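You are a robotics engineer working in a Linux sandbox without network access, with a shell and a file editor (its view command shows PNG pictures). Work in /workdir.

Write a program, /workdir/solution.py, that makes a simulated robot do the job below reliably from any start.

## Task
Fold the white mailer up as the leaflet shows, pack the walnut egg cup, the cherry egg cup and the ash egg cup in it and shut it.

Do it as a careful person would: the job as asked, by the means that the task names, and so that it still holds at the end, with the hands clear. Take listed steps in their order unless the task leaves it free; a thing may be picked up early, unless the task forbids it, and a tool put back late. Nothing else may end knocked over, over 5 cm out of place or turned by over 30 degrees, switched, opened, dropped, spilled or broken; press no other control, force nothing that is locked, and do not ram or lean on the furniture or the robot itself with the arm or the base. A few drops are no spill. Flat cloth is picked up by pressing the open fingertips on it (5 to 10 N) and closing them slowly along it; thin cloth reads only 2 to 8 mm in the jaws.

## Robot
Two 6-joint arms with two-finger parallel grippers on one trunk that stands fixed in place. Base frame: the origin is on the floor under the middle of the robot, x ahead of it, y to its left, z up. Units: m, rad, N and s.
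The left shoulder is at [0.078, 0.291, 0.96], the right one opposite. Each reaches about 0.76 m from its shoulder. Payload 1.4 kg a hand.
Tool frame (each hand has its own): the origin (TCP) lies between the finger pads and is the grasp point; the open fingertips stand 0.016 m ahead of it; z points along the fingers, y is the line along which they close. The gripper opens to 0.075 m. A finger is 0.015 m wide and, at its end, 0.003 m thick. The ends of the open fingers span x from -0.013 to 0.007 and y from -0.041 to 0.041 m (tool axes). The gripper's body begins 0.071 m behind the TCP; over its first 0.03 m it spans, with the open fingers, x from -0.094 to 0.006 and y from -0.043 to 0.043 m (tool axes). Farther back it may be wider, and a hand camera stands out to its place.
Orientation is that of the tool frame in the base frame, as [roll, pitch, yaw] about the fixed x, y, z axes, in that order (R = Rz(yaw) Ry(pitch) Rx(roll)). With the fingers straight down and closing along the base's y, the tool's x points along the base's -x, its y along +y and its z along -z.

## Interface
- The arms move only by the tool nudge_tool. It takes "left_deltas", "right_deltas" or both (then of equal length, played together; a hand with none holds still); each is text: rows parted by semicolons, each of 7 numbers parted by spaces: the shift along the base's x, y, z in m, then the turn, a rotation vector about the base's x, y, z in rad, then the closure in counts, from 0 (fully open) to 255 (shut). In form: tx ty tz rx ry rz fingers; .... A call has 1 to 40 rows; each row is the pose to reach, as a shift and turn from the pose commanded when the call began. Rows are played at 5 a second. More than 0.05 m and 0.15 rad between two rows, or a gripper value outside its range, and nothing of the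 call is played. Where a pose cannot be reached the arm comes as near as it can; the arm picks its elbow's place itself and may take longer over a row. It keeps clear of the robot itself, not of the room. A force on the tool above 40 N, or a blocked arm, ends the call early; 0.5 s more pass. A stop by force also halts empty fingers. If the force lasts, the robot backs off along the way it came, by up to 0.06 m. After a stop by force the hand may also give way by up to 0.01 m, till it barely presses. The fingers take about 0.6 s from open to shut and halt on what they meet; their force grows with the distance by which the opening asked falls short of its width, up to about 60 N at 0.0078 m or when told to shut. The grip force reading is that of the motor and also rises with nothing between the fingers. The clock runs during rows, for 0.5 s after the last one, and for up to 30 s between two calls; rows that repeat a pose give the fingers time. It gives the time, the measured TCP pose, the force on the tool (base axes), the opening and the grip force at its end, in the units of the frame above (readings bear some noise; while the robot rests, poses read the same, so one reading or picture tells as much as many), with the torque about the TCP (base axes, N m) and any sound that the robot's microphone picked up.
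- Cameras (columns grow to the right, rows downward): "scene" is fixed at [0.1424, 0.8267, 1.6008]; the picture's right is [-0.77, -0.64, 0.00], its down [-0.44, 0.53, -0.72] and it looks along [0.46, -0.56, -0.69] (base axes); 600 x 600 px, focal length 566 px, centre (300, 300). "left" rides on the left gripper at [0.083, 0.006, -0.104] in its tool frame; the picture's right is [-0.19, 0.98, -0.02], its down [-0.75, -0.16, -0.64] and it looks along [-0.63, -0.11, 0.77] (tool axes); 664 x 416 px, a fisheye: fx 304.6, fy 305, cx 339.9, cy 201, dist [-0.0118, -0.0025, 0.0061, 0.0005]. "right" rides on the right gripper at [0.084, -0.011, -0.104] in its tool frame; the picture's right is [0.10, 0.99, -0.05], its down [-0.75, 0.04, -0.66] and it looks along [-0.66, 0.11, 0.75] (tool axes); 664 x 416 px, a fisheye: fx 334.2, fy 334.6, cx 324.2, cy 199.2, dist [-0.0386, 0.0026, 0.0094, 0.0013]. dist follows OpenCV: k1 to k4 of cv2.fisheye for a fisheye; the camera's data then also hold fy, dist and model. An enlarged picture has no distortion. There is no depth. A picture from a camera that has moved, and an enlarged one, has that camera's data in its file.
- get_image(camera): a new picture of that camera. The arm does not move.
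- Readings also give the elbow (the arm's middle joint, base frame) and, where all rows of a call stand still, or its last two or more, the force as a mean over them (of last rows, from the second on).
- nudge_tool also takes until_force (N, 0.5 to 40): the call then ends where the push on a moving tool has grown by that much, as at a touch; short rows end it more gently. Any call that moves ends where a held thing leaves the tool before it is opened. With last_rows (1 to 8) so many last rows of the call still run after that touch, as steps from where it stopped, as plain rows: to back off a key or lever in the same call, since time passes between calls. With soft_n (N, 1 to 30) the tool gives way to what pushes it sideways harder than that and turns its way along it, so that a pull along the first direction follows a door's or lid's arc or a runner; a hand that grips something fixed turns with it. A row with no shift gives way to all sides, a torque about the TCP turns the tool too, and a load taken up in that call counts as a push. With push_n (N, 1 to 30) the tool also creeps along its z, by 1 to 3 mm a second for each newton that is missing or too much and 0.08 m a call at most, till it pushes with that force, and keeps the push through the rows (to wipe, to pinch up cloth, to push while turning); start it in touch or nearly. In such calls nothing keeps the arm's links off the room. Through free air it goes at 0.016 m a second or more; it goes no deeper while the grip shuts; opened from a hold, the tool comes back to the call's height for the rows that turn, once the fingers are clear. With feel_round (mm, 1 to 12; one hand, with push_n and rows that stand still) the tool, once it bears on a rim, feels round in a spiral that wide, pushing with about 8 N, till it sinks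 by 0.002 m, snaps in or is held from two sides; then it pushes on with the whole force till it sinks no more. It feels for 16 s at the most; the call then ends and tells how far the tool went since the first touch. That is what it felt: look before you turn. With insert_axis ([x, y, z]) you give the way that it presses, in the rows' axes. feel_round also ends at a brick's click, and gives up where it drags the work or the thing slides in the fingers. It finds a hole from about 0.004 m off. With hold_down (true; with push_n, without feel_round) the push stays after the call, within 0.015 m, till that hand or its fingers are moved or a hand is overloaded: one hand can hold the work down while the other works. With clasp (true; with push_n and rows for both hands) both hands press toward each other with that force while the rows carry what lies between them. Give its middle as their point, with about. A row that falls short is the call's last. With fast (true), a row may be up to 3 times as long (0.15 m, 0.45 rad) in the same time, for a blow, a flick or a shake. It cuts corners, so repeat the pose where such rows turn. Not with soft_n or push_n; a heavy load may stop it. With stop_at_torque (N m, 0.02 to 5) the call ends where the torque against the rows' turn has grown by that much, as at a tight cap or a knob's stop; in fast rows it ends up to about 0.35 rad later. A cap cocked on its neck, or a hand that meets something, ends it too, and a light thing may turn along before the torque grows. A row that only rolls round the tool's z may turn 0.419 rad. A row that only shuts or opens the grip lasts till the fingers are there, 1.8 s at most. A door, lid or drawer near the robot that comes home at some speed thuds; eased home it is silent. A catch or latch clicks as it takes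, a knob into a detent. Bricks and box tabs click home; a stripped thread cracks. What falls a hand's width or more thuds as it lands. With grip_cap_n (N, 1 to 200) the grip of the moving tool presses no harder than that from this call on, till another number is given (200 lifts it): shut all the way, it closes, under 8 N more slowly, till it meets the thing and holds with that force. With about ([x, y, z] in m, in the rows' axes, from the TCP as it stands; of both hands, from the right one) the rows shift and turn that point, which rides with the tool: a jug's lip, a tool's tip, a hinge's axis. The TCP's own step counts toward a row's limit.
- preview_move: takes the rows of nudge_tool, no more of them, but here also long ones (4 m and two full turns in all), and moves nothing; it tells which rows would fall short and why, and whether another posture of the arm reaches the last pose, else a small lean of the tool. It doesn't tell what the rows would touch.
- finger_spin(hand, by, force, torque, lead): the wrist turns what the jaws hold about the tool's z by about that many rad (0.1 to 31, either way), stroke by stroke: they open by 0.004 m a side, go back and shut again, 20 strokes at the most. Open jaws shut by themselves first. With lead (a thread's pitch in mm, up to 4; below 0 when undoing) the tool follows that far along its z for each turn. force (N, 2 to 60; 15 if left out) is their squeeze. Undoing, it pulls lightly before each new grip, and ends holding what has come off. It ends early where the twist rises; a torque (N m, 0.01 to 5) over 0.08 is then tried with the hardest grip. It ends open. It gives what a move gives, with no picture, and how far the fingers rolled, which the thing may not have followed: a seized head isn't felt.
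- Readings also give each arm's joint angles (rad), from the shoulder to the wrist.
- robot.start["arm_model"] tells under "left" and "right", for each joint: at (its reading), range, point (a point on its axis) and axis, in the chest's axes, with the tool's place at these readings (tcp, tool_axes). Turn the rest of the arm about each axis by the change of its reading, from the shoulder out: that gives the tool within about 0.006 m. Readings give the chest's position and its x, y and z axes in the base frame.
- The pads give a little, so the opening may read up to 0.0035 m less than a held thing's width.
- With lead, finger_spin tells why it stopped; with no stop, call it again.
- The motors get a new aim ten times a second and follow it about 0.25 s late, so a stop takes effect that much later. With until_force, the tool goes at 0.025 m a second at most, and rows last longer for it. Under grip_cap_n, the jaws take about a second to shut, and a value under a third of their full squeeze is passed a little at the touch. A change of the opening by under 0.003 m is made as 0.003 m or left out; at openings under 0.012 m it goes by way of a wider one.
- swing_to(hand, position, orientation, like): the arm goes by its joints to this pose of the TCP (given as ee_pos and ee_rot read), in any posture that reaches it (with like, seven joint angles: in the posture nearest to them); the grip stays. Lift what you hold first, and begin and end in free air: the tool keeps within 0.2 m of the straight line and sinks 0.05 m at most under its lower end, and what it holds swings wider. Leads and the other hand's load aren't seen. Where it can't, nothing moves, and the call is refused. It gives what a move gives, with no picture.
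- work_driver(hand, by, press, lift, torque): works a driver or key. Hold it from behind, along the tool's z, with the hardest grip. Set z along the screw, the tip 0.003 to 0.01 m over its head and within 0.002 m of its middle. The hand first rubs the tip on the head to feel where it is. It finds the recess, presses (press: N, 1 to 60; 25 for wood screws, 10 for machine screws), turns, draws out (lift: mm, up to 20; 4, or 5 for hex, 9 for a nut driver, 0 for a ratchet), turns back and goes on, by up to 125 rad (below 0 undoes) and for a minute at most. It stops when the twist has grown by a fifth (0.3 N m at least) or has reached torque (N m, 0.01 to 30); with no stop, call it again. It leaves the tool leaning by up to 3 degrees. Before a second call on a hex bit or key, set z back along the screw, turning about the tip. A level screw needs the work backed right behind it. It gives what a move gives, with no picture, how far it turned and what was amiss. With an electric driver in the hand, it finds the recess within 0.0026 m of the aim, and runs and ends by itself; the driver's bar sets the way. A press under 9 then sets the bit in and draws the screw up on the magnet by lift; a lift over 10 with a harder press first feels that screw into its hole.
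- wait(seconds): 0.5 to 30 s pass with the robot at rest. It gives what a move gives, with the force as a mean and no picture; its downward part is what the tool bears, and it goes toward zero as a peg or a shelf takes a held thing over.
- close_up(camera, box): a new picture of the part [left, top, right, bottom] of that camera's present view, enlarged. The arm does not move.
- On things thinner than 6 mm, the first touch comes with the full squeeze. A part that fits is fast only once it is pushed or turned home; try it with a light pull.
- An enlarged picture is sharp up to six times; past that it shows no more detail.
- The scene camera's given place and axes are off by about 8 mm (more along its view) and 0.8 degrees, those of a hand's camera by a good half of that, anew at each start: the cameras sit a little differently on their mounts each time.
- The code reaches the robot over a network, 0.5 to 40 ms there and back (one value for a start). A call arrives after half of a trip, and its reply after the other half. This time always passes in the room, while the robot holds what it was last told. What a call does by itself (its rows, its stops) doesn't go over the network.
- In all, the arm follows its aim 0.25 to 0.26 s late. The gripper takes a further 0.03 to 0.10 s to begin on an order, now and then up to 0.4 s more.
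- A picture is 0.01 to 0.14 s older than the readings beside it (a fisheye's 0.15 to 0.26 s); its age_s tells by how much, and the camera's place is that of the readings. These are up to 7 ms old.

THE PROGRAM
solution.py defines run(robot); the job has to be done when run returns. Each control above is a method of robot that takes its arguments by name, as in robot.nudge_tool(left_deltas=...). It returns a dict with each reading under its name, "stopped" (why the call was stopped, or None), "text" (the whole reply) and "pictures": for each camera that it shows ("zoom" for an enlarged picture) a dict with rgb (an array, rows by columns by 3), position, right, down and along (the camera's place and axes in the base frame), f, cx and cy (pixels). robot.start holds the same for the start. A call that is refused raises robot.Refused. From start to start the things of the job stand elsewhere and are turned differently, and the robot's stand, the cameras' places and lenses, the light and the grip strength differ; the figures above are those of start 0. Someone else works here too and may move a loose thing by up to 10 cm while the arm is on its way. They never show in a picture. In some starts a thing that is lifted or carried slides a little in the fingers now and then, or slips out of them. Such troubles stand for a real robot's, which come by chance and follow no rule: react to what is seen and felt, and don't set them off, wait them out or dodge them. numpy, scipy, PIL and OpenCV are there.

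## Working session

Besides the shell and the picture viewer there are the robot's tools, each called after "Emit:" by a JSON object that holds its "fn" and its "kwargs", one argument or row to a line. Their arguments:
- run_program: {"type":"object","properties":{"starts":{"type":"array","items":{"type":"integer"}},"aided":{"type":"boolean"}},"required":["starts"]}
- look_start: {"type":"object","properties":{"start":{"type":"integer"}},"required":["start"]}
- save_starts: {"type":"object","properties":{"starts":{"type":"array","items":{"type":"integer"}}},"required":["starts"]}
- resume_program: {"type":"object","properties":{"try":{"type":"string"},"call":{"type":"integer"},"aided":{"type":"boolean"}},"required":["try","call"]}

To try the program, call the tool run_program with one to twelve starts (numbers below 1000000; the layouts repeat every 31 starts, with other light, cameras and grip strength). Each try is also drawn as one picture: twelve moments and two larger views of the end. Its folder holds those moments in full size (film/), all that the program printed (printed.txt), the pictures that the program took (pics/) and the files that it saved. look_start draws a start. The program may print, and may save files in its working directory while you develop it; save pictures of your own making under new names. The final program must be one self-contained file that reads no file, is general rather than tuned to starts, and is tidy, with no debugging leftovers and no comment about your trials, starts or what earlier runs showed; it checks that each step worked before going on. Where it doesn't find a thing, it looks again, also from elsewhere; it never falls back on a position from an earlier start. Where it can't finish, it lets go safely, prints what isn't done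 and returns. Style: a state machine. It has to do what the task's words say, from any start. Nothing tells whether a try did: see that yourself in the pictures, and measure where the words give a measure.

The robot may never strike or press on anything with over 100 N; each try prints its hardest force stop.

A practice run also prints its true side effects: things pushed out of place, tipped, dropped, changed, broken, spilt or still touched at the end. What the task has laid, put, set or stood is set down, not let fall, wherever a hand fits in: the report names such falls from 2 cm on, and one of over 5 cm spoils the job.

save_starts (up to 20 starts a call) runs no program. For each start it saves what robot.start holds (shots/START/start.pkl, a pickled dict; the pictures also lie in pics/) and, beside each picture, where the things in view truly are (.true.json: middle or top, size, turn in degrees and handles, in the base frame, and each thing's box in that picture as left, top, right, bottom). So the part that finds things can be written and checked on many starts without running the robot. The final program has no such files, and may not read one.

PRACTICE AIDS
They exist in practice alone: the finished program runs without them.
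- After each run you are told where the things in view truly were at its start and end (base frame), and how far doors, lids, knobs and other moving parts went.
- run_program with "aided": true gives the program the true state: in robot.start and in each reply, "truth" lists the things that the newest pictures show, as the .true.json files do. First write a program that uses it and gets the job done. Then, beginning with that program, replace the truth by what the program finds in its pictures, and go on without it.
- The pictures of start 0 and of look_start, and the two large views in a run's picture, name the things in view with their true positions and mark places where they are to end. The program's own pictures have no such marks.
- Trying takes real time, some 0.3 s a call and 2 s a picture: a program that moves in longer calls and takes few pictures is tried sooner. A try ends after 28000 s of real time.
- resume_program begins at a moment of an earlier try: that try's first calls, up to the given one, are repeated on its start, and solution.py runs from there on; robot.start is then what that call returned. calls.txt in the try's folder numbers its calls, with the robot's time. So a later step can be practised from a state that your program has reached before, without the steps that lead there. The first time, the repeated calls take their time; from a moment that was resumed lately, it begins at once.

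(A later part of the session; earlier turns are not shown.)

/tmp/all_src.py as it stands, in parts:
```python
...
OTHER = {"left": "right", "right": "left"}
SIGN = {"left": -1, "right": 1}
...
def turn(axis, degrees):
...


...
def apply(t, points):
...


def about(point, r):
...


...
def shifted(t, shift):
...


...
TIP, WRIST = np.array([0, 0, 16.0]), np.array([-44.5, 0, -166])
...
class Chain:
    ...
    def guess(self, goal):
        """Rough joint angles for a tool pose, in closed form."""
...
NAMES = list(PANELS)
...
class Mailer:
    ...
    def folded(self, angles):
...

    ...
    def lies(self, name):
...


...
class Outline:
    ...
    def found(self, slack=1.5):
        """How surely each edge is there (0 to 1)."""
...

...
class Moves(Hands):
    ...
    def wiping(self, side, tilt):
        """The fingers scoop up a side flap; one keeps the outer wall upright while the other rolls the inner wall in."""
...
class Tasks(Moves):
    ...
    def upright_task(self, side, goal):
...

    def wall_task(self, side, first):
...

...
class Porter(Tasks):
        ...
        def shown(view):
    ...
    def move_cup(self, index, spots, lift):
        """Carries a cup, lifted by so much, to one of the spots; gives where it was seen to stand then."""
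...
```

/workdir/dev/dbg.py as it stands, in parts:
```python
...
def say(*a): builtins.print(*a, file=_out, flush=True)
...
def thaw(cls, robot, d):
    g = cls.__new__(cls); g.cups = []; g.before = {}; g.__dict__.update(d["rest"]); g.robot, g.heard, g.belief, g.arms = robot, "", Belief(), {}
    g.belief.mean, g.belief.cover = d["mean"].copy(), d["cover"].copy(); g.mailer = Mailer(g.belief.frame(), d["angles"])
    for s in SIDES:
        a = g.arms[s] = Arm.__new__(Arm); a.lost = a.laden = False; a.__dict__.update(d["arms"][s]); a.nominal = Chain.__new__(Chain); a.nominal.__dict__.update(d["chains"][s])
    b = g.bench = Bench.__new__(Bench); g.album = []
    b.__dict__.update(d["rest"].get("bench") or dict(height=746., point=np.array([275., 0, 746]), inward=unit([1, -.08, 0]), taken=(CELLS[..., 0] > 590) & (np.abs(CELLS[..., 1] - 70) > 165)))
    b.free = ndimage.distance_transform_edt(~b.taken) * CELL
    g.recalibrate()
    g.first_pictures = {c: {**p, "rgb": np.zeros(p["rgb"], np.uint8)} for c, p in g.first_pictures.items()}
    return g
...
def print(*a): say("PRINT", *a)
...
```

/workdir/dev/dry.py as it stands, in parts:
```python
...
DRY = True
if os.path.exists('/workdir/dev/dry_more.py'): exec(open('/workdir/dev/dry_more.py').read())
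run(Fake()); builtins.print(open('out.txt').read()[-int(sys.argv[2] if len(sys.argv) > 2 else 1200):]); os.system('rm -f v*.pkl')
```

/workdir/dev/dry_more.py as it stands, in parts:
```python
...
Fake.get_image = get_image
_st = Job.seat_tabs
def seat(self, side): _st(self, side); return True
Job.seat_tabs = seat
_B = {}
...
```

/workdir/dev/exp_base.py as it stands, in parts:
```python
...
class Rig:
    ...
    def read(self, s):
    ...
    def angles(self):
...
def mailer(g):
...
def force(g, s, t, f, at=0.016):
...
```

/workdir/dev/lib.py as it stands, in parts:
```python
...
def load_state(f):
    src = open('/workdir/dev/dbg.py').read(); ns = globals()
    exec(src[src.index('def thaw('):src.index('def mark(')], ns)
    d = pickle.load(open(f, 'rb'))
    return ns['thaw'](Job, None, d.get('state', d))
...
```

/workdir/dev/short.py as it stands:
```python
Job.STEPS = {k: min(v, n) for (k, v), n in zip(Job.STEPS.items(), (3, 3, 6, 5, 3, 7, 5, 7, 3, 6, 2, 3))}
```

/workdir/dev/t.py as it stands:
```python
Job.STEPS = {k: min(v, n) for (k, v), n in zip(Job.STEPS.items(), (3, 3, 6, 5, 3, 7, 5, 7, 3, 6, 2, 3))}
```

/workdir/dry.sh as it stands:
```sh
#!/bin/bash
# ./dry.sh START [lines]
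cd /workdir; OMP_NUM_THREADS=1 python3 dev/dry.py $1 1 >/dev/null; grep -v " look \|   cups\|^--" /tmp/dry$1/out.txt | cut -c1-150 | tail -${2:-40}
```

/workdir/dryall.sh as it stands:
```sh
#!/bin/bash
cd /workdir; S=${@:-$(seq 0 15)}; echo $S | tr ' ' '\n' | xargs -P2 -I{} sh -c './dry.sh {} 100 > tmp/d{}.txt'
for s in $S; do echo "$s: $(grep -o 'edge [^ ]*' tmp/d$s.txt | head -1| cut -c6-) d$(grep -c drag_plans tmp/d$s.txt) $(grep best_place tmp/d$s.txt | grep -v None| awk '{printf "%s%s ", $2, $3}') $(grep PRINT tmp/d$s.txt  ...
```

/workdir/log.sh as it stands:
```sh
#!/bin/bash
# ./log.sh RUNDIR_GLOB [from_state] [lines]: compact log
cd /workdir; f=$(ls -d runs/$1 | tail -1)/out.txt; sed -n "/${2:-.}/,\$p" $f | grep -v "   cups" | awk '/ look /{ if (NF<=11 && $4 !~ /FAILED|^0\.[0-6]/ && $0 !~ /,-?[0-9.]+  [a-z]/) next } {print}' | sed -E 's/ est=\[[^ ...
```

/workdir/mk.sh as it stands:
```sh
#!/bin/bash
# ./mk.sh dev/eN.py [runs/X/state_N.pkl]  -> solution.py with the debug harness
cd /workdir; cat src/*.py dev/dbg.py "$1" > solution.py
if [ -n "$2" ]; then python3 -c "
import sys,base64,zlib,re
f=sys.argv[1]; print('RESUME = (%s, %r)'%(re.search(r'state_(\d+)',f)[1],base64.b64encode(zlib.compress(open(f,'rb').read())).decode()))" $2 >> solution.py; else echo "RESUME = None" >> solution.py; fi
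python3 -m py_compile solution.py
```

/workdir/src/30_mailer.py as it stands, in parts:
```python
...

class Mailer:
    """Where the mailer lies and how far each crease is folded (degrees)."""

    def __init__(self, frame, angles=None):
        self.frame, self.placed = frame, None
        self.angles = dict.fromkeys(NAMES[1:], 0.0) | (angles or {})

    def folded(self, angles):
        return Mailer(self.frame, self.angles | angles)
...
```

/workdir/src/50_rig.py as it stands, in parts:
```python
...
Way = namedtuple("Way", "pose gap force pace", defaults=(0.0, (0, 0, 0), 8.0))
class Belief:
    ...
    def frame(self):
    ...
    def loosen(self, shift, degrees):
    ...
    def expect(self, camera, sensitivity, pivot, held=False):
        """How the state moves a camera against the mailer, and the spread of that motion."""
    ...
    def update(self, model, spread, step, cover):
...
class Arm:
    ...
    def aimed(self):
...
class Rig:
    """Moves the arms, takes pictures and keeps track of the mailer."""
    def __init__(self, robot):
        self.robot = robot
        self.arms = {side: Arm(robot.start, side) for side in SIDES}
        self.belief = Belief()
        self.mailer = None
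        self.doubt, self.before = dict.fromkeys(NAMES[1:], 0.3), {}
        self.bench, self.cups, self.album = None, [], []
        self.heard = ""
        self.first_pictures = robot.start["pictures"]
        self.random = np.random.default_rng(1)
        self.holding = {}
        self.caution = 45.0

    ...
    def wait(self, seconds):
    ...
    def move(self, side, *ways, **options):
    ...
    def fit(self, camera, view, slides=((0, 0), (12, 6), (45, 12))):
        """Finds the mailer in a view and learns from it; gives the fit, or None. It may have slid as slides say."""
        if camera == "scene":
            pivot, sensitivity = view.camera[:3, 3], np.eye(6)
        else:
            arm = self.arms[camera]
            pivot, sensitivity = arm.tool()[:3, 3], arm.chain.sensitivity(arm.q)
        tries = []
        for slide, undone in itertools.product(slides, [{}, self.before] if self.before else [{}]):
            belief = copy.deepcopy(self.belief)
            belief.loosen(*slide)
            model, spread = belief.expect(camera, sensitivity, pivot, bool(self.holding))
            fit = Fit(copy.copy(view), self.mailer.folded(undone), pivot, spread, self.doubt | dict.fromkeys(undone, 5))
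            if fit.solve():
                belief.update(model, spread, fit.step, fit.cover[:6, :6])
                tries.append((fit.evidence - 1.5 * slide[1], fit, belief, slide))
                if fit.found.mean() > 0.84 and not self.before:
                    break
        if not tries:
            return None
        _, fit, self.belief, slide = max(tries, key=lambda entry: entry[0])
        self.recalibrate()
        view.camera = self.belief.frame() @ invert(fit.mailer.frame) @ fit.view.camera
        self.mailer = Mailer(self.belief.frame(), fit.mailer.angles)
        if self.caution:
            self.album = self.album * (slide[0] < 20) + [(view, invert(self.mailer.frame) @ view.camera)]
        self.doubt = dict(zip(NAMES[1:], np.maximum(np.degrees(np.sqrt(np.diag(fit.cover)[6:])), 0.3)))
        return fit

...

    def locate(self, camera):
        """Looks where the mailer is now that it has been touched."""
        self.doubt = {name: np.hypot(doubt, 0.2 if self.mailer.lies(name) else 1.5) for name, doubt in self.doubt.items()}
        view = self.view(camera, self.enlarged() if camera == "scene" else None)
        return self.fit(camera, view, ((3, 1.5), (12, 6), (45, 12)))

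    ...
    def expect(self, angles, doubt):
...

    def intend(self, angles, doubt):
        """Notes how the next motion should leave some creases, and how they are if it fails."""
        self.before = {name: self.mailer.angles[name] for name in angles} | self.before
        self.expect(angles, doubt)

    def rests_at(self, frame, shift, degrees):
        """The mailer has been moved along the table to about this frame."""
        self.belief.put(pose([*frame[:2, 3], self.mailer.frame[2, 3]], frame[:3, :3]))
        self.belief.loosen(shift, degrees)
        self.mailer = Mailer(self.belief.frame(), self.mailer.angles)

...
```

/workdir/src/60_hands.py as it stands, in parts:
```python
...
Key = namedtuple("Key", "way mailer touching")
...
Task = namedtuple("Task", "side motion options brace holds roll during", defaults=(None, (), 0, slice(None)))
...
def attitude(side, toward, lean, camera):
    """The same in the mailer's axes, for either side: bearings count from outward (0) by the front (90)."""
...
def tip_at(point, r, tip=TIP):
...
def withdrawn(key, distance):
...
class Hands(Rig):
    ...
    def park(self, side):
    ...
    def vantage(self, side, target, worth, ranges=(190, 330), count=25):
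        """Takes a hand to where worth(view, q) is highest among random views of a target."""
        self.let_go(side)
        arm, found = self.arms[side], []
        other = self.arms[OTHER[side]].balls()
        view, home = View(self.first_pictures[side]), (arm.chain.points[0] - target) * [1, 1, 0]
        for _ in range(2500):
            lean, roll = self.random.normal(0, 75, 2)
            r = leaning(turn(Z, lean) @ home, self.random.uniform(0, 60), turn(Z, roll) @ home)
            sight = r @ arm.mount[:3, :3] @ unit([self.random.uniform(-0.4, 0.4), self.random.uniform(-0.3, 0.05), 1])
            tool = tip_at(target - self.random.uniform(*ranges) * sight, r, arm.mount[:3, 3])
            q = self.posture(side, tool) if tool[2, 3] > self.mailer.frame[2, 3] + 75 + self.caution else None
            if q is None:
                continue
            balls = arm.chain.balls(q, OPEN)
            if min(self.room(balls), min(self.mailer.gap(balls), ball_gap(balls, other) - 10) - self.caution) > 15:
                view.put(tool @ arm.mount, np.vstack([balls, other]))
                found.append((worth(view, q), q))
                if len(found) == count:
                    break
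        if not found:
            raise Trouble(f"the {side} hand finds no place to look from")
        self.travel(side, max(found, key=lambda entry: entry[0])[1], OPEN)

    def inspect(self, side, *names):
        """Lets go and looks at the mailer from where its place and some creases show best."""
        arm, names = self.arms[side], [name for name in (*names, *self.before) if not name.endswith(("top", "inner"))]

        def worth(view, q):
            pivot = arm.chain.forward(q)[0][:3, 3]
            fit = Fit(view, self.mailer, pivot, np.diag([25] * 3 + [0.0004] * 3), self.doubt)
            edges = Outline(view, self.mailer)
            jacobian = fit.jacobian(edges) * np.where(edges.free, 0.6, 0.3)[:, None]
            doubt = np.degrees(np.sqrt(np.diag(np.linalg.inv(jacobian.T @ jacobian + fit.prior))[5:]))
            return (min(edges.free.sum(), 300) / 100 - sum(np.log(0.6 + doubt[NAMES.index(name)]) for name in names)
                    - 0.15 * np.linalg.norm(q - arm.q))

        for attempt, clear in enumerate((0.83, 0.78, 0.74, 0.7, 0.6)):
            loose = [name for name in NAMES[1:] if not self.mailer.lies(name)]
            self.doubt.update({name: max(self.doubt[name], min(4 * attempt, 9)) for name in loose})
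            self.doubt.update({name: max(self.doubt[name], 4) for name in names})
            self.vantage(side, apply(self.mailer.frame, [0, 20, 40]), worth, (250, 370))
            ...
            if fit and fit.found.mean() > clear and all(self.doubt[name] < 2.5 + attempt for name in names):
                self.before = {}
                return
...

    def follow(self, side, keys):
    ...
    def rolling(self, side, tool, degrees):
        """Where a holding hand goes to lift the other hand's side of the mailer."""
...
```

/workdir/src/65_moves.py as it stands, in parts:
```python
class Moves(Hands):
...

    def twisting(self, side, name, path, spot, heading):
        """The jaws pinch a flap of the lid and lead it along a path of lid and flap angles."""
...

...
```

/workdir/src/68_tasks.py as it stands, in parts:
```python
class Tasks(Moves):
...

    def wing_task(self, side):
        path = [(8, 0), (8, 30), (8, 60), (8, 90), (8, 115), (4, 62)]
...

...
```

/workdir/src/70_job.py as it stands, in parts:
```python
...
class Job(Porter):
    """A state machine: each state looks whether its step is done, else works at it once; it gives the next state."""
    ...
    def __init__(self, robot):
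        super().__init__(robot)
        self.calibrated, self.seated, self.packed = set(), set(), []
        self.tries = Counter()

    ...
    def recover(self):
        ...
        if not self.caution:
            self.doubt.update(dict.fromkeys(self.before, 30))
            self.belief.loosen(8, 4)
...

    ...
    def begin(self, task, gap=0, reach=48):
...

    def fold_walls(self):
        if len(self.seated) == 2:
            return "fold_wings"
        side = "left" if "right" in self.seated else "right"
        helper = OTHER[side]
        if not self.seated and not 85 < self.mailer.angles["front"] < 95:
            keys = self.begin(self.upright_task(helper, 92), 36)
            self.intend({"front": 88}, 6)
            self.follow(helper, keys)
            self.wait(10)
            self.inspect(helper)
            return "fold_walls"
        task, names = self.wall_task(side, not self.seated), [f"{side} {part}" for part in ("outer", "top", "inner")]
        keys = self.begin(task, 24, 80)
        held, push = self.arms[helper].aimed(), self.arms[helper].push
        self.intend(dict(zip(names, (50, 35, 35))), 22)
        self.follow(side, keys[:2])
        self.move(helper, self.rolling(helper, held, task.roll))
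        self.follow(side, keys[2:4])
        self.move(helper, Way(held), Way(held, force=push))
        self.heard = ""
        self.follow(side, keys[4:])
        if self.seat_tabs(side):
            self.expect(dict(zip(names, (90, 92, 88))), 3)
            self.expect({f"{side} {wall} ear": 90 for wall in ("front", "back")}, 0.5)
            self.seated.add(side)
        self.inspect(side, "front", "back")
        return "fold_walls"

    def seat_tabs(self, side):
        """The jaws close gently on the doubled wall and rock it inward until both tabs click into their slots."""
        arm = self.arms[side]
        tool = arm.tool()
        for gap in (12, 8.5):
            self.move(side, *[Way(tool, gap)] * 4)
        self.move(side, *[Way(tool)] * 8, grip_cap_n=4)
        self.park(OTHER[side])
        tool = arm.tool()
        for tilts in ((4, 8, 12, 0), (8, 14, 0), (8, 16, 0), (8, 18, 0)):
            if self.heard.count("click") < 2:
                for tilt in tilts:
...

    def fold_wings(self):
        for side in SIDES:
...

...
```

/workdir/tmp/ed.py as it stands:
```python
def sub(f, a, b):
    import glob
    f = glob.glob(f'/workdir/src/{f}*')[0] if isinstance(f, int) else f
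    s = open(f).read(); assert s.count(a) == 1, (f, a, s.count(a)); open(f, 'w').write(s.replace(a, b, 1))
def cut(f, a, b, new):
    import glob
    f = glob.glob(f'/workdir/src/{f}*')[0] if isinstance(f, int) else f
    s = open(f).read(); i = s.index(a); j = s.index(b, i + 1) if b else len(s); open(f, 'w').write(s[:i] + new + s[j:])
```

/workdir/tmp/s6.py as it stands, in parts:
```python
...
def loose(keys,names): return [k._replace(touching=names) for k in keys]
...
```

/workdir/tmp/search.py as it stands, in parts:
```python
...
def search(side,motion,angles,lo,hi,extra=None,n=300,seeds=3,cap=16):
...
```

Emit:
{"fn": "resume_program", "kwargs": {
  "try": "053_start10",
  "call": 317,
  "aided": true
}}

```text
start 10: the program ran to its end; ended at 1356 s after 154 calls; force stops 0; side effects: none; picture: runs/055_start10/film.png
truly, at the start (base frame, m): white mailer middle [0.507, 0.134, 0.75], turned 32.0 degrees; walnut egg cup middle [0.393, -0.276, 0.771], turned -59.0 degrees; white mailer inside top [0.505, 0.138, 0.751], turned 32.0 degrees; cherry egg cup middle [0.496, -0.089, 0.771], turned 157.0 degrees; ash egg cup middle [0.403, -0.073, 0.771], turned -144.0 degrees; white mailer left back ear middle [0.366, 0.145, 0.75], turned to 0.0 degrees (shut 90.0, open 0.0); white mailer left lid wing middle [0.329, 0.226, 0.75], turned to 0.0 degrees (shut 90.0, open 0.0); white mailer left inner wall middle [0.358, 0.041, 0.75], turned to 0.0 degrees (shut 90.0, open 0.0); white mailer left wall top middle [0.382, 0.056, 0.75], turned to 0.0 degrees (shut 90.0, open 0.0); white mailer left outer wall middle [0.407, 0.072, 0.75], turned to -0.0 degrees (shut 90.0, open 0.0); white mailer back wall middle [0.462, 0.207, 0.75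], turned to -0.0 degrees (shut 90.0, open 0.0); white mailer lid middle [0.417, 0.278, 0.75], turned to -0.0 degrees (shut 90.0, open 0.0); white mailer left front ear middle [0.455, 0.003, 0.75], turned to -0.0 degrees (shut 90.0, open 0.0); white mailer tuck flap middle [0.374, 0.347, 0.75], turned to -0.0 degrees (shut 90.0, open 0.0); white mailer front wall middle [0.553, 0.062, 0.75], turned to 0.0 degrees (shut 90.0, open 0.0); white mailer right lid wing middle [0.503, 0.335, 0.75], turned to 0.0 degrees (shut 90.0, open 0.0)
truly, at the end (base frame, m): white mailer middle [0.378, 0.093, 0.75], turned -80.0 degrees; walnut egg cup middle [0.416, -0.398, 0.771], turned -60.0 degrees; cherry egg cup middle [0.501, -0.396, 0.771], turned -23.0 degrees; ash egg cup middle [0.33, -0.398, 0.771], turned -144.0 degrees; white mailer left inner wall middle [0.348, 0.266, 0.751], turned to 0.7 degrees (shut 90.0, open 0.0); white mailer left wall top middle [0.353, 0.238, 0.75], turned to 0.8 degrees (shut 90.0, open 0.0); white mailer left lid wing middle [0.453, 0.21, 0.856], turned to 1.0 degrees (shut 90.0, open 0.0); white mailer left outer wall middle [0.358, 0.209, 0.75], turned to 0.2 degrees (shut 90.0, open 0.0); white mailer left front ear middle [0.33, 0.172, 0.776], turned to 95.0 degrees (shut 90.0, open 0.0); white mailer left back ear middle [0.398, 0.186, 0.778], turned to 89.7 degrees (shut 90.0, open 0.0)
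truly, parts that move: white mailer left back ear turns from 90 (shut) to 0 (open) degrees: 0 at the start, 0 to 93.4 on the way, 89.7 at the end; white mailer left lid wing turns from 90 (shut) to 0 (open) degrees: 0 at the start, 0 to 1.1 on the way, 1 at the end; white mailer left inner wall turns from 90 (shut) to 0 (open) degrees: 0 at the start, 0 to 1.1 on the way, 0.7 at the end; white mailer left wall top turns from 90 (shut) to 0 (open) degrees: 0 at the start, 0 to 1.3 on the way, 0.8 at the end; white mailer left outer wall turns from 90 (shut) to 0 (open) degrees: -0 at the start, -0.3 to 9.2 on the way, 0.2 at the end; white mailer back wall turns from 90 (shut) to 0 (open) degrees: -0 at the start, -0 to 91.8 on the way, 84.1 at the end; white mailer lid turns from 90 (shut) to 0 (open) degrees: -0 at the start, -25.9 to -0 on the way, -24.1 at the end; white mailer left front ear turns from 90 (shut) to 0 (open) degrees: -0 at the start, -0 to 96.1 on the way, 95 at the end
```

```bash
cd /workdir && ./log.sh "055*" . 70 130
```

```text
-- fold_walls 317
[319] l 0.89x496 [381 34],-90,0 rfe=90/89 rbe=93/93
[323] r 0.88x296 [386 30],-87,0 back=91/90 lbe=88/90~3
 !! 330 stopped in row 4 (right hand): the held thing left the tool; the commanded pose is now the measured one
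 !! 331 stopped in row 3 (right hand): the held thing left the tool; the commanded pose is now the measured one
[353] r 0.73x380 [374 49],-87,0 back=84/84 lid=-25/-25 lbe=93/92 rbe=90/94 ro=90/72 rt=83/16~15 ri=96/19~16
[355] r 0.79x476 [374 49],-87,0 rbe=90/94~4 ro=90/89 rt=83/-10~2 ri=96/61~4
-- fold_walls 355
[360] l 0.77x484 [374 49],-87,0 rbe=?/108 ro=90/94 rt=83/-8~2 ri=96/64~2
[363] r 0.80x300 [380 43],-85,0 back=90/89 lbe=88/90~3 ro=90/91 rt=83/-10~2
 !! 382 stopped in row 3 (right hand): the held thing left the tool; the commanded pose is now the measured one
[392] r 0.79x653 [376 64],-84,0 back=84/86 lid=-24/-27 lbe=90/88 rbe=90/108~3 ro=90/88 rt=83/-25~2 ri=96/65~2
[394] r 0.86x571 [376 64],-84,0 rfe=90/86 rbe=90/108~4 rt=83/-24~2 ri=96/77~5
-- fold_walls 394
[398] l 0.86x462 [376 64],-84,0 rbe=90/108 rt=83/-24~3 ri=?/105~3
[401] r 0.86x274 [377 66],-83,0 back=89/89 lid=-24/-25 lbe=90/90~3 rt=83/-26~2 ri=96/103~2
 !! 417 stopped in row 3 (right hand): the held thing left the tool; the commanded pose is now the measured one
 !! 420 stopped in row 3 (right hand): the held thing left the tool; the commanded pose is now the measured one
 !! 423 stopped in row 3 (right hand): the held thing left the tool; the commanded pose is now the measured one
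[430] r 0.77x601 [376 81],-82,0 front=90/89 back=84/86 lbe=92/92 rfe=90/86~3 ro=90/95 rt=84/-26~4 ri=95/104~4
[432] r 0.82x564 [376 81],-82,0 lw=?/0 rfe=90/85 rbe=90/108~4 ro=90/88 rt=84/-31~2 ri=95/103~2
-- fold_walls 432
[436] l 0.81x439 [376 81],-82,0 rfe=90/85 ro=90/90 rt=84/-31~3 ri=95/103~3
[440] r 0.85x267 [378 81],-82,0 back=89/90 lbe=90/90~3 rt=84/-31~2 ri=95/104~2
 !! 462 stopped in row 3 (right hand): the held thing left the tool; the commanded pose is now the measured one
[469] r 0.84x466 [378 93],-80,0 front=89/91 back=84/85 lfe=?/93 lbe=90/88 rfe=90/85 rbe=90/108~2 rt=85/-28~3 ri=94/105~5
PRINT Not done: fold walls, fold wings, fold tuck, pack, shut, leave
=== MARK end call 471
```

```bash
cd /workdir && cut -c1-90 runs/044*/out.txt | head -12; tail -12 runs/043*/out.txt | cut -c1-70 | head -9; python3 - <<'E'
import cv2
a=[cv2.imread(f'/workdir/runs/055_start10/v{n}.jpg') for n in ('353r','360l')]
cv2.imwrite('/workdir/tmp/m.png', cv2.hconcat(a))
E
```

```text
     plan l [(12, ())] 0.0s
[304] look l 0.69x356 0.3s box=[395 102 746],-92,0 est=[391.  103.6 742.7],-91.2  lfe=90/9
305 touch 89.5 83.6 95.6 [-92.4   5.1  35.5] [ 0.3 -0.4  0.1]
   !! 306 heard: click, click
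306 3 N 89.5 88.3 90.9 [-94.8   5.9  32.4] [0.3 0.  2.2]
307 6 N 89.5 88.3 90.9 [-100.3    6.4   26.4] [0.2 0.1 2.3]
308 9 N 89.5 88.4 90.9 [-108.8    4.    16.1] [-1.1 -2.1  3. ]
309 12 N 89.5 88.4 90.9 [-109.7    4.3   15.2] [-0.6 -3.1  7.5]
310 16 N 89.5 88.4 90.9 [-111.1    4.2   13.9] [-0.1 -4.4 10.1]
311 22 N 89.5 88.4 90.9 [-112.4    4.4   12.5] [ 0.8 -6.4 16.1]
312 off 89.5 88.4 90.9 [-94.    6.7  73.2] [-0.5 -0.5 -0.3]
=== MARK tray call 314
282 12 o=11.8 grip=0.1 89.6 73.6 103.5 [-87.4  -1.2  15.6] [0.5 0.5 0.
283 8.5 o=8.4 grip=1.4 90.4 73.2 104.0 [-85.8  -2.7  15.6] [-0.4  1.6 
284 cap5 o=6.1 grip=7.6 90.2 72.2 108.0 [-86.2  -2.6  15.6] [-0.5  1.5
285 tilt -4 o=6.8 grip=6.5 90.4 75.8 104.5 [-87.   -2.6  15.5] [0.1 1.
286 tilt -8 o=9.1 grip=8.3 90.5 82.4 98.0 [-87.2  -3.4  14.9] [1.1 2.5
   !! 287 left hand out of reach, approached as far as the arm can: ro
287 tilt -12 o=9.5 grip=9.9 90.5 82.8 97.7 [-87.5  -3.8  15. ] [ 2.2  
288 tilt 0 o=6.5 grip=7.4 90.4 83.9 96.6 [-86.1  -7.1  10.5] [1.6 1.2 
289 24 o=24.3 grip=0.1 89.5 83.6 95.6 [-81.6 -31.1  88.8] [ 1.4 -0.8 -
```

View /workdir/tmp/m.png

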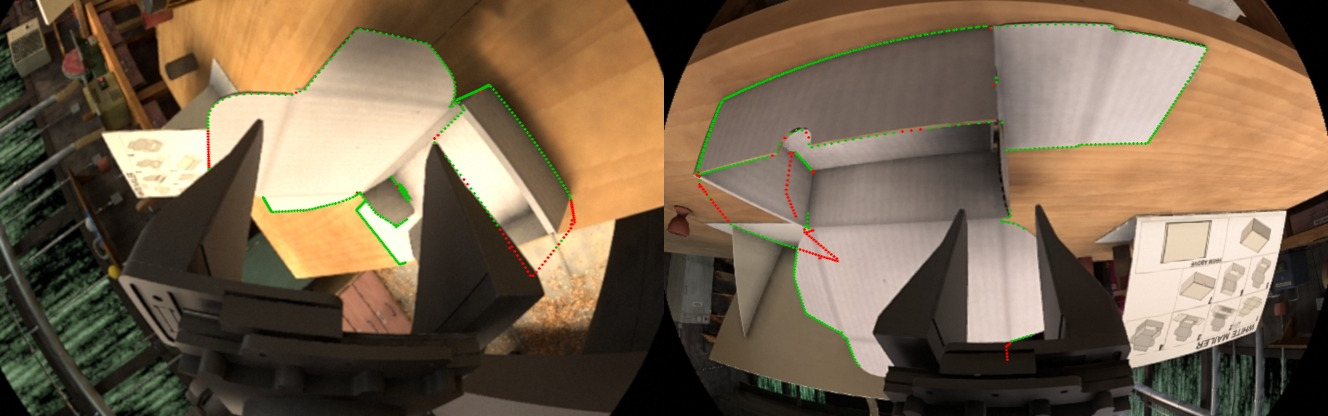

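```bash
cd /workdir && cat > tmp/e.py <<'E'
exec(open('/workdir/tmp/ed.py').read())
sub(50, "self.doubt, self.before = dict.fromkeys(NAMES[1:], 0.3), {}", "self.doubt, self.rivals = dict.fromkeys(NAMES[1:], 0.3), []")
sub(50, "for slide, undone in itertools.product(slides, [{}, self.before] if self.before else [{}]):", "for slide, rival in itertools.product(slides, [{}] + self.rivals):")
sub(50, "self.mailer.folded(undone), pivot, spread, self.doubt | dict.fromkeys(undone, 5))", "self.mailer.folded(rival), pivot, spread, self.doubt)")
sub(50, '''                if fit.found.mean() > 0.84 and not self.before:
                    break
''', '''            if rival == ([{}] + self.rivals)[-1] and any(entry[1].found.mean() > 0.84 for entry in tries):
                break
''')
cut(50, '    def intend(', '    def rests_at(', '''    def intend(self, angles, doubt):
        """Notes how the next motion should leave some creases; that it leaves them alone is a rival guess."""
        self.rivals = [{name: self.mailer.angles[name] for name in angles} | rival for rival in self.rivals or [{}]]
        self.expect(angles, doubt)

''')
sub(60, "self.before = {}", "self.rivals = []")
sub(60, '''        arm, names = self.arms[side], [name for name in (*names, *self.before) if not name.endswith(("top", "inner"))]
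''', '''        arm, names = self.arms[side], [name for name in set(names).union(*self.rivals) if not name.endswith(("top", "inner"))]
''')
sub(60, "self.random.uniform(-0.3, 0.05)", "self.random.uniform(-0.35, 0)")
sub(70, "dict.fromkeys(self.before, 30)", "dict.fromkeys(set().union(*self.rivals), 25)")
sub('/workdir/dev/dbg.py', 'g.before = {};', 'g.rivals = [];')
sub(65, '''    def twisting(''', '''    def straddling(self, side, tilt):
        """The jaws come down over a doubled wall."""
        key = self.wiping(side, tilt)[-1]
        return [withdrawn(key, 85), key]

    def seating(self, side, lean, tilt):
        """The flank of the shut fingers presses on the inner edge of a doubled wall's top."""
        r = turn(Y, SIGN[side] * lean) @ attitude(side, 90, tilt, 90)
        tool = self.mailer.frame @ tip_at([SIGN[side] * 85.5, 0, 56.5], r, np.array([-4, -5 * np.sign(r[2, 1]), -1]))
        ways = [Way(shifted(tool, 45 * Z)), Way(shifted(tool, 6 * Z))] + [Way(tool, force=-force * Z, pace=3) for force in (4, 9)]
        return [Key(way, self.mailer, [name for name in NAMES if name.startswith(side)]) for way in ways]

    def twisting(''')
sub(68, '''    def wing_task(''', '''    def straddle_task(self, side):
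        return Task(side, functools.partial(self.straddling, side), [(20,), (10,), (30,)])

    def seat_task(self, side):
        return Task(side, functools.partial(self.seating, side), [(lean, tilt) for lean in (52, 45) for tilt in (15, 25, 5)])

    def wing_task(''')
cut(70, '    def fold_walls(', '    def fold_wings(', '''    def fold_walls(self):
        if len(self.seated) == 2:
            return "fold_wings"
        side = "left" if "right" in self.seated else "right"
        outer, top, inner = (self.mailer.angles[name] for name in side_wall(side))
        if outer > 78 and top + inner > 160:
            self.tries[side + " wall"] += 1
            self.press_wall(side) if self.tries[side + " wall"] % 2 else self.pinch_wall(side)
        elif self.seated or 85 < self.mailer.angles["front"] < 95:
            self.wipe_wall(side)
        else:
            self.set_front(OTHER[side])
            return "fold_walls"
        if self.heard.count("click") >= 2:
            self.seated.add(side)
            self.expect(side_wall(side) | {f"{side} {wall} ear": 90 for wall in ("front", "back")}, 0.3)
            self.rivals = []
        self.inspect(side, "front", "back")
        return "fold_walls"

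    def set_front(self, side):
        keys = self.begin(self.upright_task(side, 92), 36)
        self.intend({"front": 88}, 6)
        self.follow(side, keys)
        self.wait(10)
        self.inspect(side)

    def wipe_wall(self, side):
        task, helper = self.wall_task(side, not self.seated), OTHER[side]
        keys = self.begin(task, 24, 80)
        held, push = self.arms[helper].aimed(), self.arms[helper].push
        self.heard, self.tries[side + " wall"] = "", 0
        self.rivals = [{}, side_wall(side, 50, 40, 45)]
        self.intend(side_wall(side), 12)
        self.doubt[side + " top"] = 1
        self.follow(side, keys[:2])
        self.move(helper, self.rolling(helper, held, task.roll))
        self.follow(side, keys[2:4])
        self.move(helper, Way(held), Way(held, force=push))
        self.follow(side, keys[4:])
        self.rock_wall(side)

    def pinch_wall(self, side):
        self.follow(side, self.begin(self.straddle_task(side), 24, 80))
        self.rock_wall(side)

    def rock_wall(self, side):
        """The jaws close gently on the doubled wall and rock it inward, which leads the tabs into their slots."""
        tool = self.arms[side].tool()
        for gap in (12, 8.5):
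            self.move(side, *[Way(tool, gap)] * 4)
        self.move(side, *[Way(tool)] * 4, grip_cap_n=5)
        self.park(OTHER[side])
        tool = self.arms[side].tool()
        for tilt in (4, 8, 12, 0, 12, 0):
            rocked = about(apply(tool, TIP), turn(self.mailer.frame[:3, 1], -SIGN[side] * tilt))
            self.move(side, Way(rocked @ tool, force=-4 * Z))
        self.belief.loosen(8, 2)

    def press_wall(self, side):
        keys = self.begin(self.seat_task(side), 0, 10)
        self.follow(side, keys + keys[1::-1])

''')
sub(30, '''class Mailer:''', '''def side_wall(side, outer=90.0, top=88.0, inner=91.0):
    return {side + " outer": outer, side + " top": top, side + " inner": inner}


class Mailer:''')
sub(70, '''            self.press_wall(side) if self.tries[side + " wall"] % 2 else self.pinch_wall(side)
''', '''            (self.press_wall if self.tries[side + " wall"] % 2 else self.pinch_wall)(side)
''')
# creases that are locked in a seated wall stay as they are
sub(70, "self.calibrated, self.seated, self.packed = set(), set(), []", "self.calibrated, self.packed = set(), []")
sub(50, "        self.holding = {}\n", "        self.holding, self.seated = {}, set()\n")
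sub(50, '''        self.doubt = {name: np.hypot(doubt, 0.2 if self.mailer.lies(name) else 1.5) for name, doubt in self.doubt.items()}
''', '''        self.doubt = {name: np.hypot(doubt, 1.5 if self.loose(name) else 0.2) for name, doubt in self.doubt.items()}
''')
sub(50, '''    def locate(''', '''    def loose(self, name):
        """Whether a crease is neither flat on the table nor locked in a side wall."""
        return not self.mailer.lies(name) and not (name.split()[0] in self.seated and not name.endswith("wing"))

    def locate(''')
sub(60, '''            loose = [name for name in NAMES[1:] if not self.mailer.lies(name)]
            self.doubt.update({name: max(self.doubt[name], min(4 * attempt, 9)) for name in loose})
''', '''            self.doubt.update({name: max(self.doubt[name], min(4 * attempt, 9)) for name in NAMES[1:] if self.loose(name)})
''')
sub('/workdir/dev/dry_more.py', '''_st = Job.seat_tabs
def seat(self, side): _st(self, side); return True
Job.seat_tabs = seat''', '''_st = Job.press_wall
def seat(self, side): _st(self, side); self.heard += "click click"
Job.press_wall = seat''')
E
python3 tmp/e.py; sed -i 's/7, 5, 7, 3/7, 8, 8, 3/' dev/short.py; ./mk.sh dev/short.py runs/053_start10/state_317.pkl && ./dry.sh - 9 | cut -c1-100
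```

```text
=== MARK fold_tuck t=0 real=5 call 432
=== MARK pack t=0 real=6 call 442
  move_cup -> [404.2  35.9] true  0s
  move_cup -> [377.8  84.7] true  1s
  move_cup -> [378.5 -13.3] true  0s
=== MARK shut t=0 real=8 call 479
=== MARK leave t=0 real=9 call 497
PRINT The mailer is folded, packed and shut.
=== MARK end call 498
```

```bash
cd /workdir && cp dev/short.py dev/t.py && cat >> dev/t.py <<'E'
_p = Rig.play
def play(self, rows, **k):
    r = _p(self, rows, **k)
    if len(rows) == 2 and self.state == "fold_front":
        m = self.robot.truth.get("white mailer")
        say("    D", *[f"{apply(a.tool(), TIP)[:2].round()} aim{apply(a.aimed(), TIP)[:2].round()} F{a.force.round()}" for a in self.arms.values()], m and ((np.array(m["centre"][:2]) * 1000).round(), m["yaw"]))
    return r
Rig.play = play
E
./mk.sh dev/t.py && ./dryall.sh 4 7 11 13
```

```text
4: 300,2.4 d1 11(380,200,-88) 13(348,170,-110) 12(398,40,-90)    372
7: 284,4.5 d1 11(361,140,-86) 13(329,130,-110) 12(381,40,-90) 9(365,40,-90)    383
11: 264,1.7 d0 13(319,10,-110) 12(363,40,-90)    361
13: 262,-4.9 d1 11(355,50,-95) 8(302,50,-110) 12(366,40,-90)    376
```

Emit:
{"fn": "run_program", "kwargs": {
  "starts": [4,7],
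  "aided": true
}}

```text
start 4: the program ran to its end; ended at 417 s after 138 calls; force stops 0; side effects: none; picture: runs/056_start4/film.png
truly, at the start (base frame, m): white mailer middle [0.479, 0.199, 0.744], turned -91.0 degrees; walnut egg cup middle [0.527, -0.274, 0.764], turned 81.0 degrees; white mailer inside top [0.483, 0.199, 0.745], turned -91.0 degrees; cherry egg cup middle [0.428, -0.192, 0.764], turned 154.0 degrees; ash egg cup middle [0.517, -0.15, 0.764], turned -175.0 degrees; white mailer right front ear middle [0.392, 0.087, 0.744], turned to -0.0 degrees (shut 90.0, open 0.0); white mailer front wall middle [0.394, 0.202, 0.744], turned to 0.0 degrees (shut 90.0, open 0.0); white mailer right outer wall middle [0.476, 0.081, 0.744], turned to -0.0 degrees (shut 90.0, open 0.0); white mailer right wall top middle [0.475, 0.052, 0.744], turned to 0.0 degrees (shut 90.0, open 0.0); white mailer right inner wall middle [0.475, 0.023, 0.744], turned to 0.0 degrees (shut 90.0, open 0.0); white mailer left front ear middle [0.398, 0.316, 0.744], turned to -0.0 degrees (shut 90.0, open 0.0); white mailer right back ear middle [0.56, 0.083, 0.744], turned to 0.0 degrees (shut 90.0, open 0.0); white mailer left outer wall middle [0.482, 0.317, 0.744], turned to -0.0 degrees (shut 90.0, open 0.0); white mailer back wall middle [0.565, 0.197, 0.744], turned to -0.0 degrees (shut 90.0, open 0.0); white mailer left wall top middle [0.483, 0.347, 0.744], turned to 0.0 degrees (shut 90.0, open 0.0)
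truly, at the end (base frame, m): white mailer middle [0.4, 0.206, 0.744], turned -89.0 degrees; walnut egg cup middle [0.477, -0.385, 0.764], turned 110.0 degrees; white mailer inside top [0.404, 0.206, 0.745], turned -89.0 degrees; cherry egg cup middle [0.395, -0.386, 0.764], turned 153.0 degrees; ash egg cup middle [0.483, -0.471, 0.764], turned 143.0 degrees; white mailer left inner wall middle [0.397, 0.382, 0.744], turned to 0.1 degrees (shut 90.0, open 0.0); white mailer left front ear middle [0.323, 0.319, 0.763], turned to 0.0 degrees (shut 90.0, open 0.0); white mailer left wall top middle [0.398, 0.354, 0.744], turned to -0.1 degrees (shut 90.0, open 0.0); white mailer left outer wall middle [0.398, 0.324, 0.744], turned to 0.0 degrees (shut 90.0, open 0.0); white mailer left back ear middle [0.482, 0.322, 0.744], turned to 0.0 degrees (shut 90.0, open 0.0); white mailer front wall middle [0.324, 0.205, 0.764], turned to 48.3 degrees (shut 90.0, open 0.0)
truly, parts that move: white mailer right front ear turns from 90 (shut) to 0 (open) degrees: -0 at the start, -0 to -0 on the way, 0 at the end; white mailer front wall turns from 90 (shut) to 0 (open) degrees: 0 at the start, 0 to 86.1 on the way, 48.3 at the end; white mailer right outer wall turns from 90 (shut) to 0 (open) degrees: -0 at the start, -0 to -0 on the way, 0 at the end; white mailer right wall top turns from 90 (shut) to 0 (open) degrees: 0 at the start, -0.1 to 0 on the way, -0 at the end; white mailer right inner wall turns from 90 (shut) to 0 (open) degrees: 0 at the start, 0 to 0.1 on the way, 0 at the end; white mailer left front ear turns from 90 (shut) to 0 (open) degrees: -0 at the start, -0 to -0 on the way, 0 at the end; white mailer right back ear turns from 90 (shut) to 0 (open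) degrees: 0 at the start, 0 to 0 on the way, 0 at the end; white mailer left outer wall turns from 90 (shut) to 0 (open) degrees: -0 at the start, -0 to -0 on the way, 0 at the end

start 7: the program ran to its end; ended at 1408 s after 412 calls; force stops 0; side effects: none; picture: runs/056_start7/film.png
truly, at the start (base frame, m): white mailer middle [0.395, 0.164, 0.749], turned -96.0 degrees; walnut egg cup middle [0.434, -0.081, 0.77], turned -41.0 degrees; white mailer inside top [0.399, 0.163, 0.75], turned -96.0 degrees; cherry egg cup middle [0.482, -0.319, 0.77], turned 6.0 degrees; ash egg cup middle [0.45, -0.255, 0.77], turned 99.0 degrees; white mailer right front ear middle [0.299, 0.059, 0.749], turned to -0.0 degrees (shut 90.0, open 0.0); white mailer front wall middle [0.31, 0.172, 0.749], turned to 0.0 degrees (shut 90.0, open 0.0); white mailer right outer wall middle [0.382, 0.046, 0.749], turned to 0.0 degrees (shut 90.0, open 0.0); white mailer right wall top middle [0.379, 0.017, 0.749], turned to 0.0 degrees (shut 90.0, open 0.0); white mailer right inner wall middle [0.376, -0.012, 0.749], turned to 0.0 degrees (shut 90.0, open 0.0); white mailer right back ear middle [0.466, 0.041, 0.749], turned to 0.0 degrees (shut 90.0, open 0.0); white mailer back wall middle [0.48, 0.155, 0.749], turned to -0.0 degrees (shut 90.0, open 0.0); white mailer left front ear middle [0.323, 0.286, 0.749], turned to -0.0 degrees (shut 90.0, open 0.0); white mailer left outer wall middle [0.407, 0.281, 0.749], turned to 0.0 degrees (shut 90.0, open 0.0); white mailer left wall top middle [0.41, 0.31, 0.749], turned to 0.0 degrees (shut 90.0, open 0.0); white mailer left back ear middle [0.49, 0.268, 0.749], turned to 0.0 degrees (shut 90.0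, open 0.0)
truly, at the end (base frame, m): white mailer middle [0.381, 0.038, 0.749], turned -85.0 degrees; walnut egg cup middle [0.396, -0.485, 0.77], turned -36.0 degrees; white mailer inside top [0.385, 0.038, 0.75], turned -85.0 degrees; cherry egg cup middle [0.473, -0.4, 0.77], turned 21.0 degrees; ash egg cup middle [0.385, -0.399, 0.77], turned 104.0 degrees; mailer leaflet middle [0.626, 0.558, 0.88], turned -85.0 degrees
truly, parts that move: white mailer right front ear turns from 90 (shut) to 0 (open) degrees: -0 at the start, -27.7 to 153.5 on the way, 89.5 at the end; white mailer front wall turns from 90 (shut) to 0 (open) degrees: 0 at the start, 0 to 149.7 on the way, 91.4 at the end; white mailer right outer wall turns from 90 (shut) to 0 (open) degrees: 0 at the start, 0 to 90.5 on the way, 89.5 at the end; white mailer right wall top turns from 90 (shut) to 0 (open) degrees: 0 at the start, -0.1 to 101.2 on the way, 87.8 at the end; white mailer right inner wall turns from 90 (shut) to 0 (open) degrees: 0 at the start, 0 to 106.6 on the way, 91.5 at the end; white mailer right back ear turns from 90 (shut) to 0 (open) degrees: 0 at the start, -10.2 to 158.7 on the way, 89.5 at the end; white mailer back wall turns from 90 (shut) to 0 (open) degrees: -0 at the start, -0.1 to 91.8 on the way, 89.3 at the end; white mailer left front ear turns from 90 (shut) to 0 (open) degrees: -0 at the start, -27.7 to 156.1 on the way, 89.5 at the end
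```

```bash
cd /workdir && cat > log.py <<'E'
"""python3 log.py RUNGLOB [from-regex] [lines]: compact log; angles only when changed >4 or misjudged >4"""
import sys, re, glob
f = sorted(glob.glob(f'/workdir/runs/{sys.argv[1]}'))[-1]; L = open(f + '/out.txt').read().split('\n')
pat = sys.argv[2] if len(sys.argv) > 2 else '.'; out, true, est, shown, on, box0 = [], {}, {}, {}, False, None
for l in L:
    on = on or re.search(pat, l)
    m = re.match(r'\[(\d+)\] look (\w) (\S+) .*?(?:box=\[ *(-?\d+) +(-?\d+) +\d+\],(-?\d+),(\d+) )?est=\[ *(\S+) +(\S+) .*?\],(\S+)(.*)', l)
    if m:
        s = ''
        for n, t, e in re.findall(r'(\w+)=([-\d?]+)/(-?\d+)', m[11]):
            t = None if t == '?' else int(t); e = int(e); cur = (e if t is None else t, e); old = shown.get(n, (0, 0))
            if max(abs(cur[0] - old[0]), abs(cur[1] - old[1])) > 4: s += f' {n}={cur[0]}' + ('?' if t is None else f'/{e}' * (abs(t - e) > 3)); shown[n] = cur
        box = tuple(int(float(m[k])) for k in ((4, 5, 6) if m[4] else (8, 9, 10)))
        if not box0 or max(abs(box[0] - box0[0]), abs(box[1] - box0[1]), 2.5 * abs(box[2] - box0[2])) > 9: s += ' @%d,%d,%d' % box; box0 = box
        q = m[3].split('x')[0]; bad = q == 'FAILED' or float(q) < .75
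        if on and (s or bad): out.append(f'{m[1]}{m[2]}' + f'({q})' * bad + s + ';')
    elif on and l and not re.match(r'   cups|--|  carry|  best_place -3|  move_cup(?!.*tilt)', l):
        l = re.sub(r' +', ' ', l); l = re.sub(r' 7\d\d\]', ']', l); l = re.sub(r' real=\d+| \d+s$', '', l).replace('=== MARK', '\n#').replace('stopped in row', 'row').replace('; the commanded pose is now the measured one', '').replace('the held thing left the tool', 'LEFT')
        out.append(('\n' if l.startswith((' D', 'PRINT', ' File')) else '') + re.sub(r' true \[.*\] edge', ' edge', l)[:170] + ';')
t = ' '.join(out); print(t[:int(sys.argv[3]) if len(sys.argv) > 3 else 2500])
E
python3 log.py 056_start4 fold_front; python3 log.py 056_start7 fold_front 3500
```

```text
# fold_front t=0 call 73;  best_place 11 (383,200,-88);  drag_plans 8 (476,194,-92)->(383,200,-88) [((-176, 0), 15), ((176, 0), 30)]; 
 D [479. 371.] aim[480. 369.] F[ 3. 1. 10.] [474. 20.] aim[475. 21.] F[-2. -0. 9.] (array([479., 199.]), -91.0); 
 D [410. 384.] aim[375. 376.] F[4. 0. 8.] [420. 23.] aim[393. 27.] F[4. 0. 6.] (array([429., 205.]), -90.0); 
 D [385. 383.] aim[340. 367.] F[4. 2. 8.] [395. 25.] aim[367. 31.] F[ 5. -1. 6.] (array([410., 205.]), -90.0); 
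 D [388. 383.] aim[385. 383.] F[-0. -0. -0.] [397. 24.] aim[395. 25.] F[ 1. -1. 2.] (array([409., 205.]), -90.0); 83r @409,205,-90;  drag_plans 3 (405,200,-90)->(383,200,-88) [((-176, 0), 15), ((176, 0), 15)]; 
 D [403. 378.] aim[403. 376.] F[-0. -0. 9.] [411. 26.] aim[409. 28.] F[-0. 0. 8.] (array([409., 205.]), -90.0); 
 D [401. 378.] aim[374. 375.] F[ 4. -1. 9.] [410. 28.] aim[393. 28.] F[3. 0. 7.] (array([409., 205.]), -90.0); 
 D [386. 381.] aim[348. 373.] F[4. 1. 7.] [399. 29.] aim[376. 28.] F[4. 2. 6.] (array([399., 206.]), -89.0); 
 D [388. 382.] aim[386. 381.] F[0. 1. 0.] [402. 28.] aim[399. 29.] F[-1. -1. 1.] (array([399., 206.]), -89.0); 93r @399,206,-89; 135r front=48; 
PRINT Not done: fold front, fold back, fold ears, fold walls, fold wings, fold tuck, pack, shut, leave; 
# end call 138;

# fold_front t=0 call 70;  best_place 11 (361,155,-86);  drag_plans 3 (390,166,-96)->(361,155,-86) [((-112, -72), 30), ((176, 0), 15)]; 
 D [331. 287.] aim[331. 284.] F[-1. 2. 12.] [378. -4.] aim[377. -5.] F[0. 1. 8.] (array([395., 164.]), -96.0); 
 D [328. 284.] aim[282. 261.] F[ 2. 6. 15.] [379. -6.] aim[379. -17.] F[0. 3. 7.] (array([395., 163.]), -96.0);  !! 75 left hand out of reach, approached as far as the arm can: row 1 (row 1: the arm would meet the robot's body; short by 0.003 m and 0.0 rad); 
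 D [314. 273.] aim[314. 273.] F[ 4. 5. 14.] [380. -13.] aim[379. -27.] F[0. 2. 5.] (array([389., 156.]), -94.0); 
 D [282. 255.] aim[314. 273.] F[-1. 0. 1.] [380. -6.] aim[380. -13.] F[2. 0. 0.] (array([389., 156.]), -94.0);  !! 77 left hand out of reach, approached as far as the arm can: row 3 (row 3: the arm would meet the robot's body; short by 0.008 m and 0.035 rad); 93r front=48 @387,154,-93; 106r front=90 lfe=-14/-8 rfe=-14; 
# fold_back t=0 call 106;  best_place 13 (327,170,-110); 116r @335,166,-110; 129l back=7 lid=9 lfe=-14 rw=15;  !! 136 right hand out of reach, approached as far as the arm can: row 21 (row 21: the arm can't take that pose from this posture; short by 0.004 m and 0.035 rad); 139r back=80 lid=-22 rw=-7; 
# fold_ears t=0 call 139;  best_place 11 (382,40,-90); 150r @387,38,-90; 155l front=75; 161l lfe=93;  best_place 11 (366,40,-90); 168r @372,37,-90; 181l back=70 lbe=92; 196r rfe=92; 205r rbe=95; 
# fold_walls t=0 call 205; 214l front=90; 219r back=90;  !! 227 row 1 (right hand): LEFT; 242r back=84/89 lid=-27 rbe=90 ro=90/95 rt=83/88 ri=96 @357,51,-87; 244r back=84 ro=90;  !! 247 heard: click, click; 250r rt=88 ri=92;  !! 263 row 1 (left hand): LEFT;  !! 273 heard: click, click; 278l back=89 lo=90 lt=87 li=93 @357,35,-88; 
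# fold_wings t=0 call 278; 291l lid=-2 li=92/98 lw=64?; 294r(FAILED); 305l lid=-7 lw=90?; 308l @367,38,-86; 311r(0.71); 317r rw=63; 319r lid=-1; 328r lid=-9? ri=98? rw=87; 330r ri=92/98; 335l(0.74); 339r @378,37,-86; 346r(0.74) rw=94; 348r front=91/101; 350r front=91; 
# fold_tuck t=0 call 350; 358r lid=-30? tuck=61/110; 360r tuck=112? rw=94/98; 
# pack t=0 call 360; 
PRINT pack: an egg cup isn't where it should be; 368r tuck=61/113; 370r rw=94;  search_cups [[391, -489], [470, -401], [383, -400]] edge 285,4.5; 
PRINT pack: an egg cup isn't where it should be; 379r li=88?;  search_cups [[390, -490], [470, -402], [379, -400]] edge 285,4.5; 
PRINT pack: an egg cup isn't where it should be;  search_cups [[383, -401], [395, -490], [475, -405]] edge 285,4.5; 
PRINT pack: an egg cup isn't where it should be;  search_cups [[378, -398], [468, -399], [390, -486]] edge 285,4.5; 
PRINT pack: an egg cup isn't where it should be; 405r rw=94/98; 407r rw=94;  search_cups [[381, -398], [471, -399], [394, -485]] edge 285,4.5; 
PRINT pack: an egg cup isn't where it should be; 
PRINT Not done: pack, shut, leave; 
# end call 412;
```

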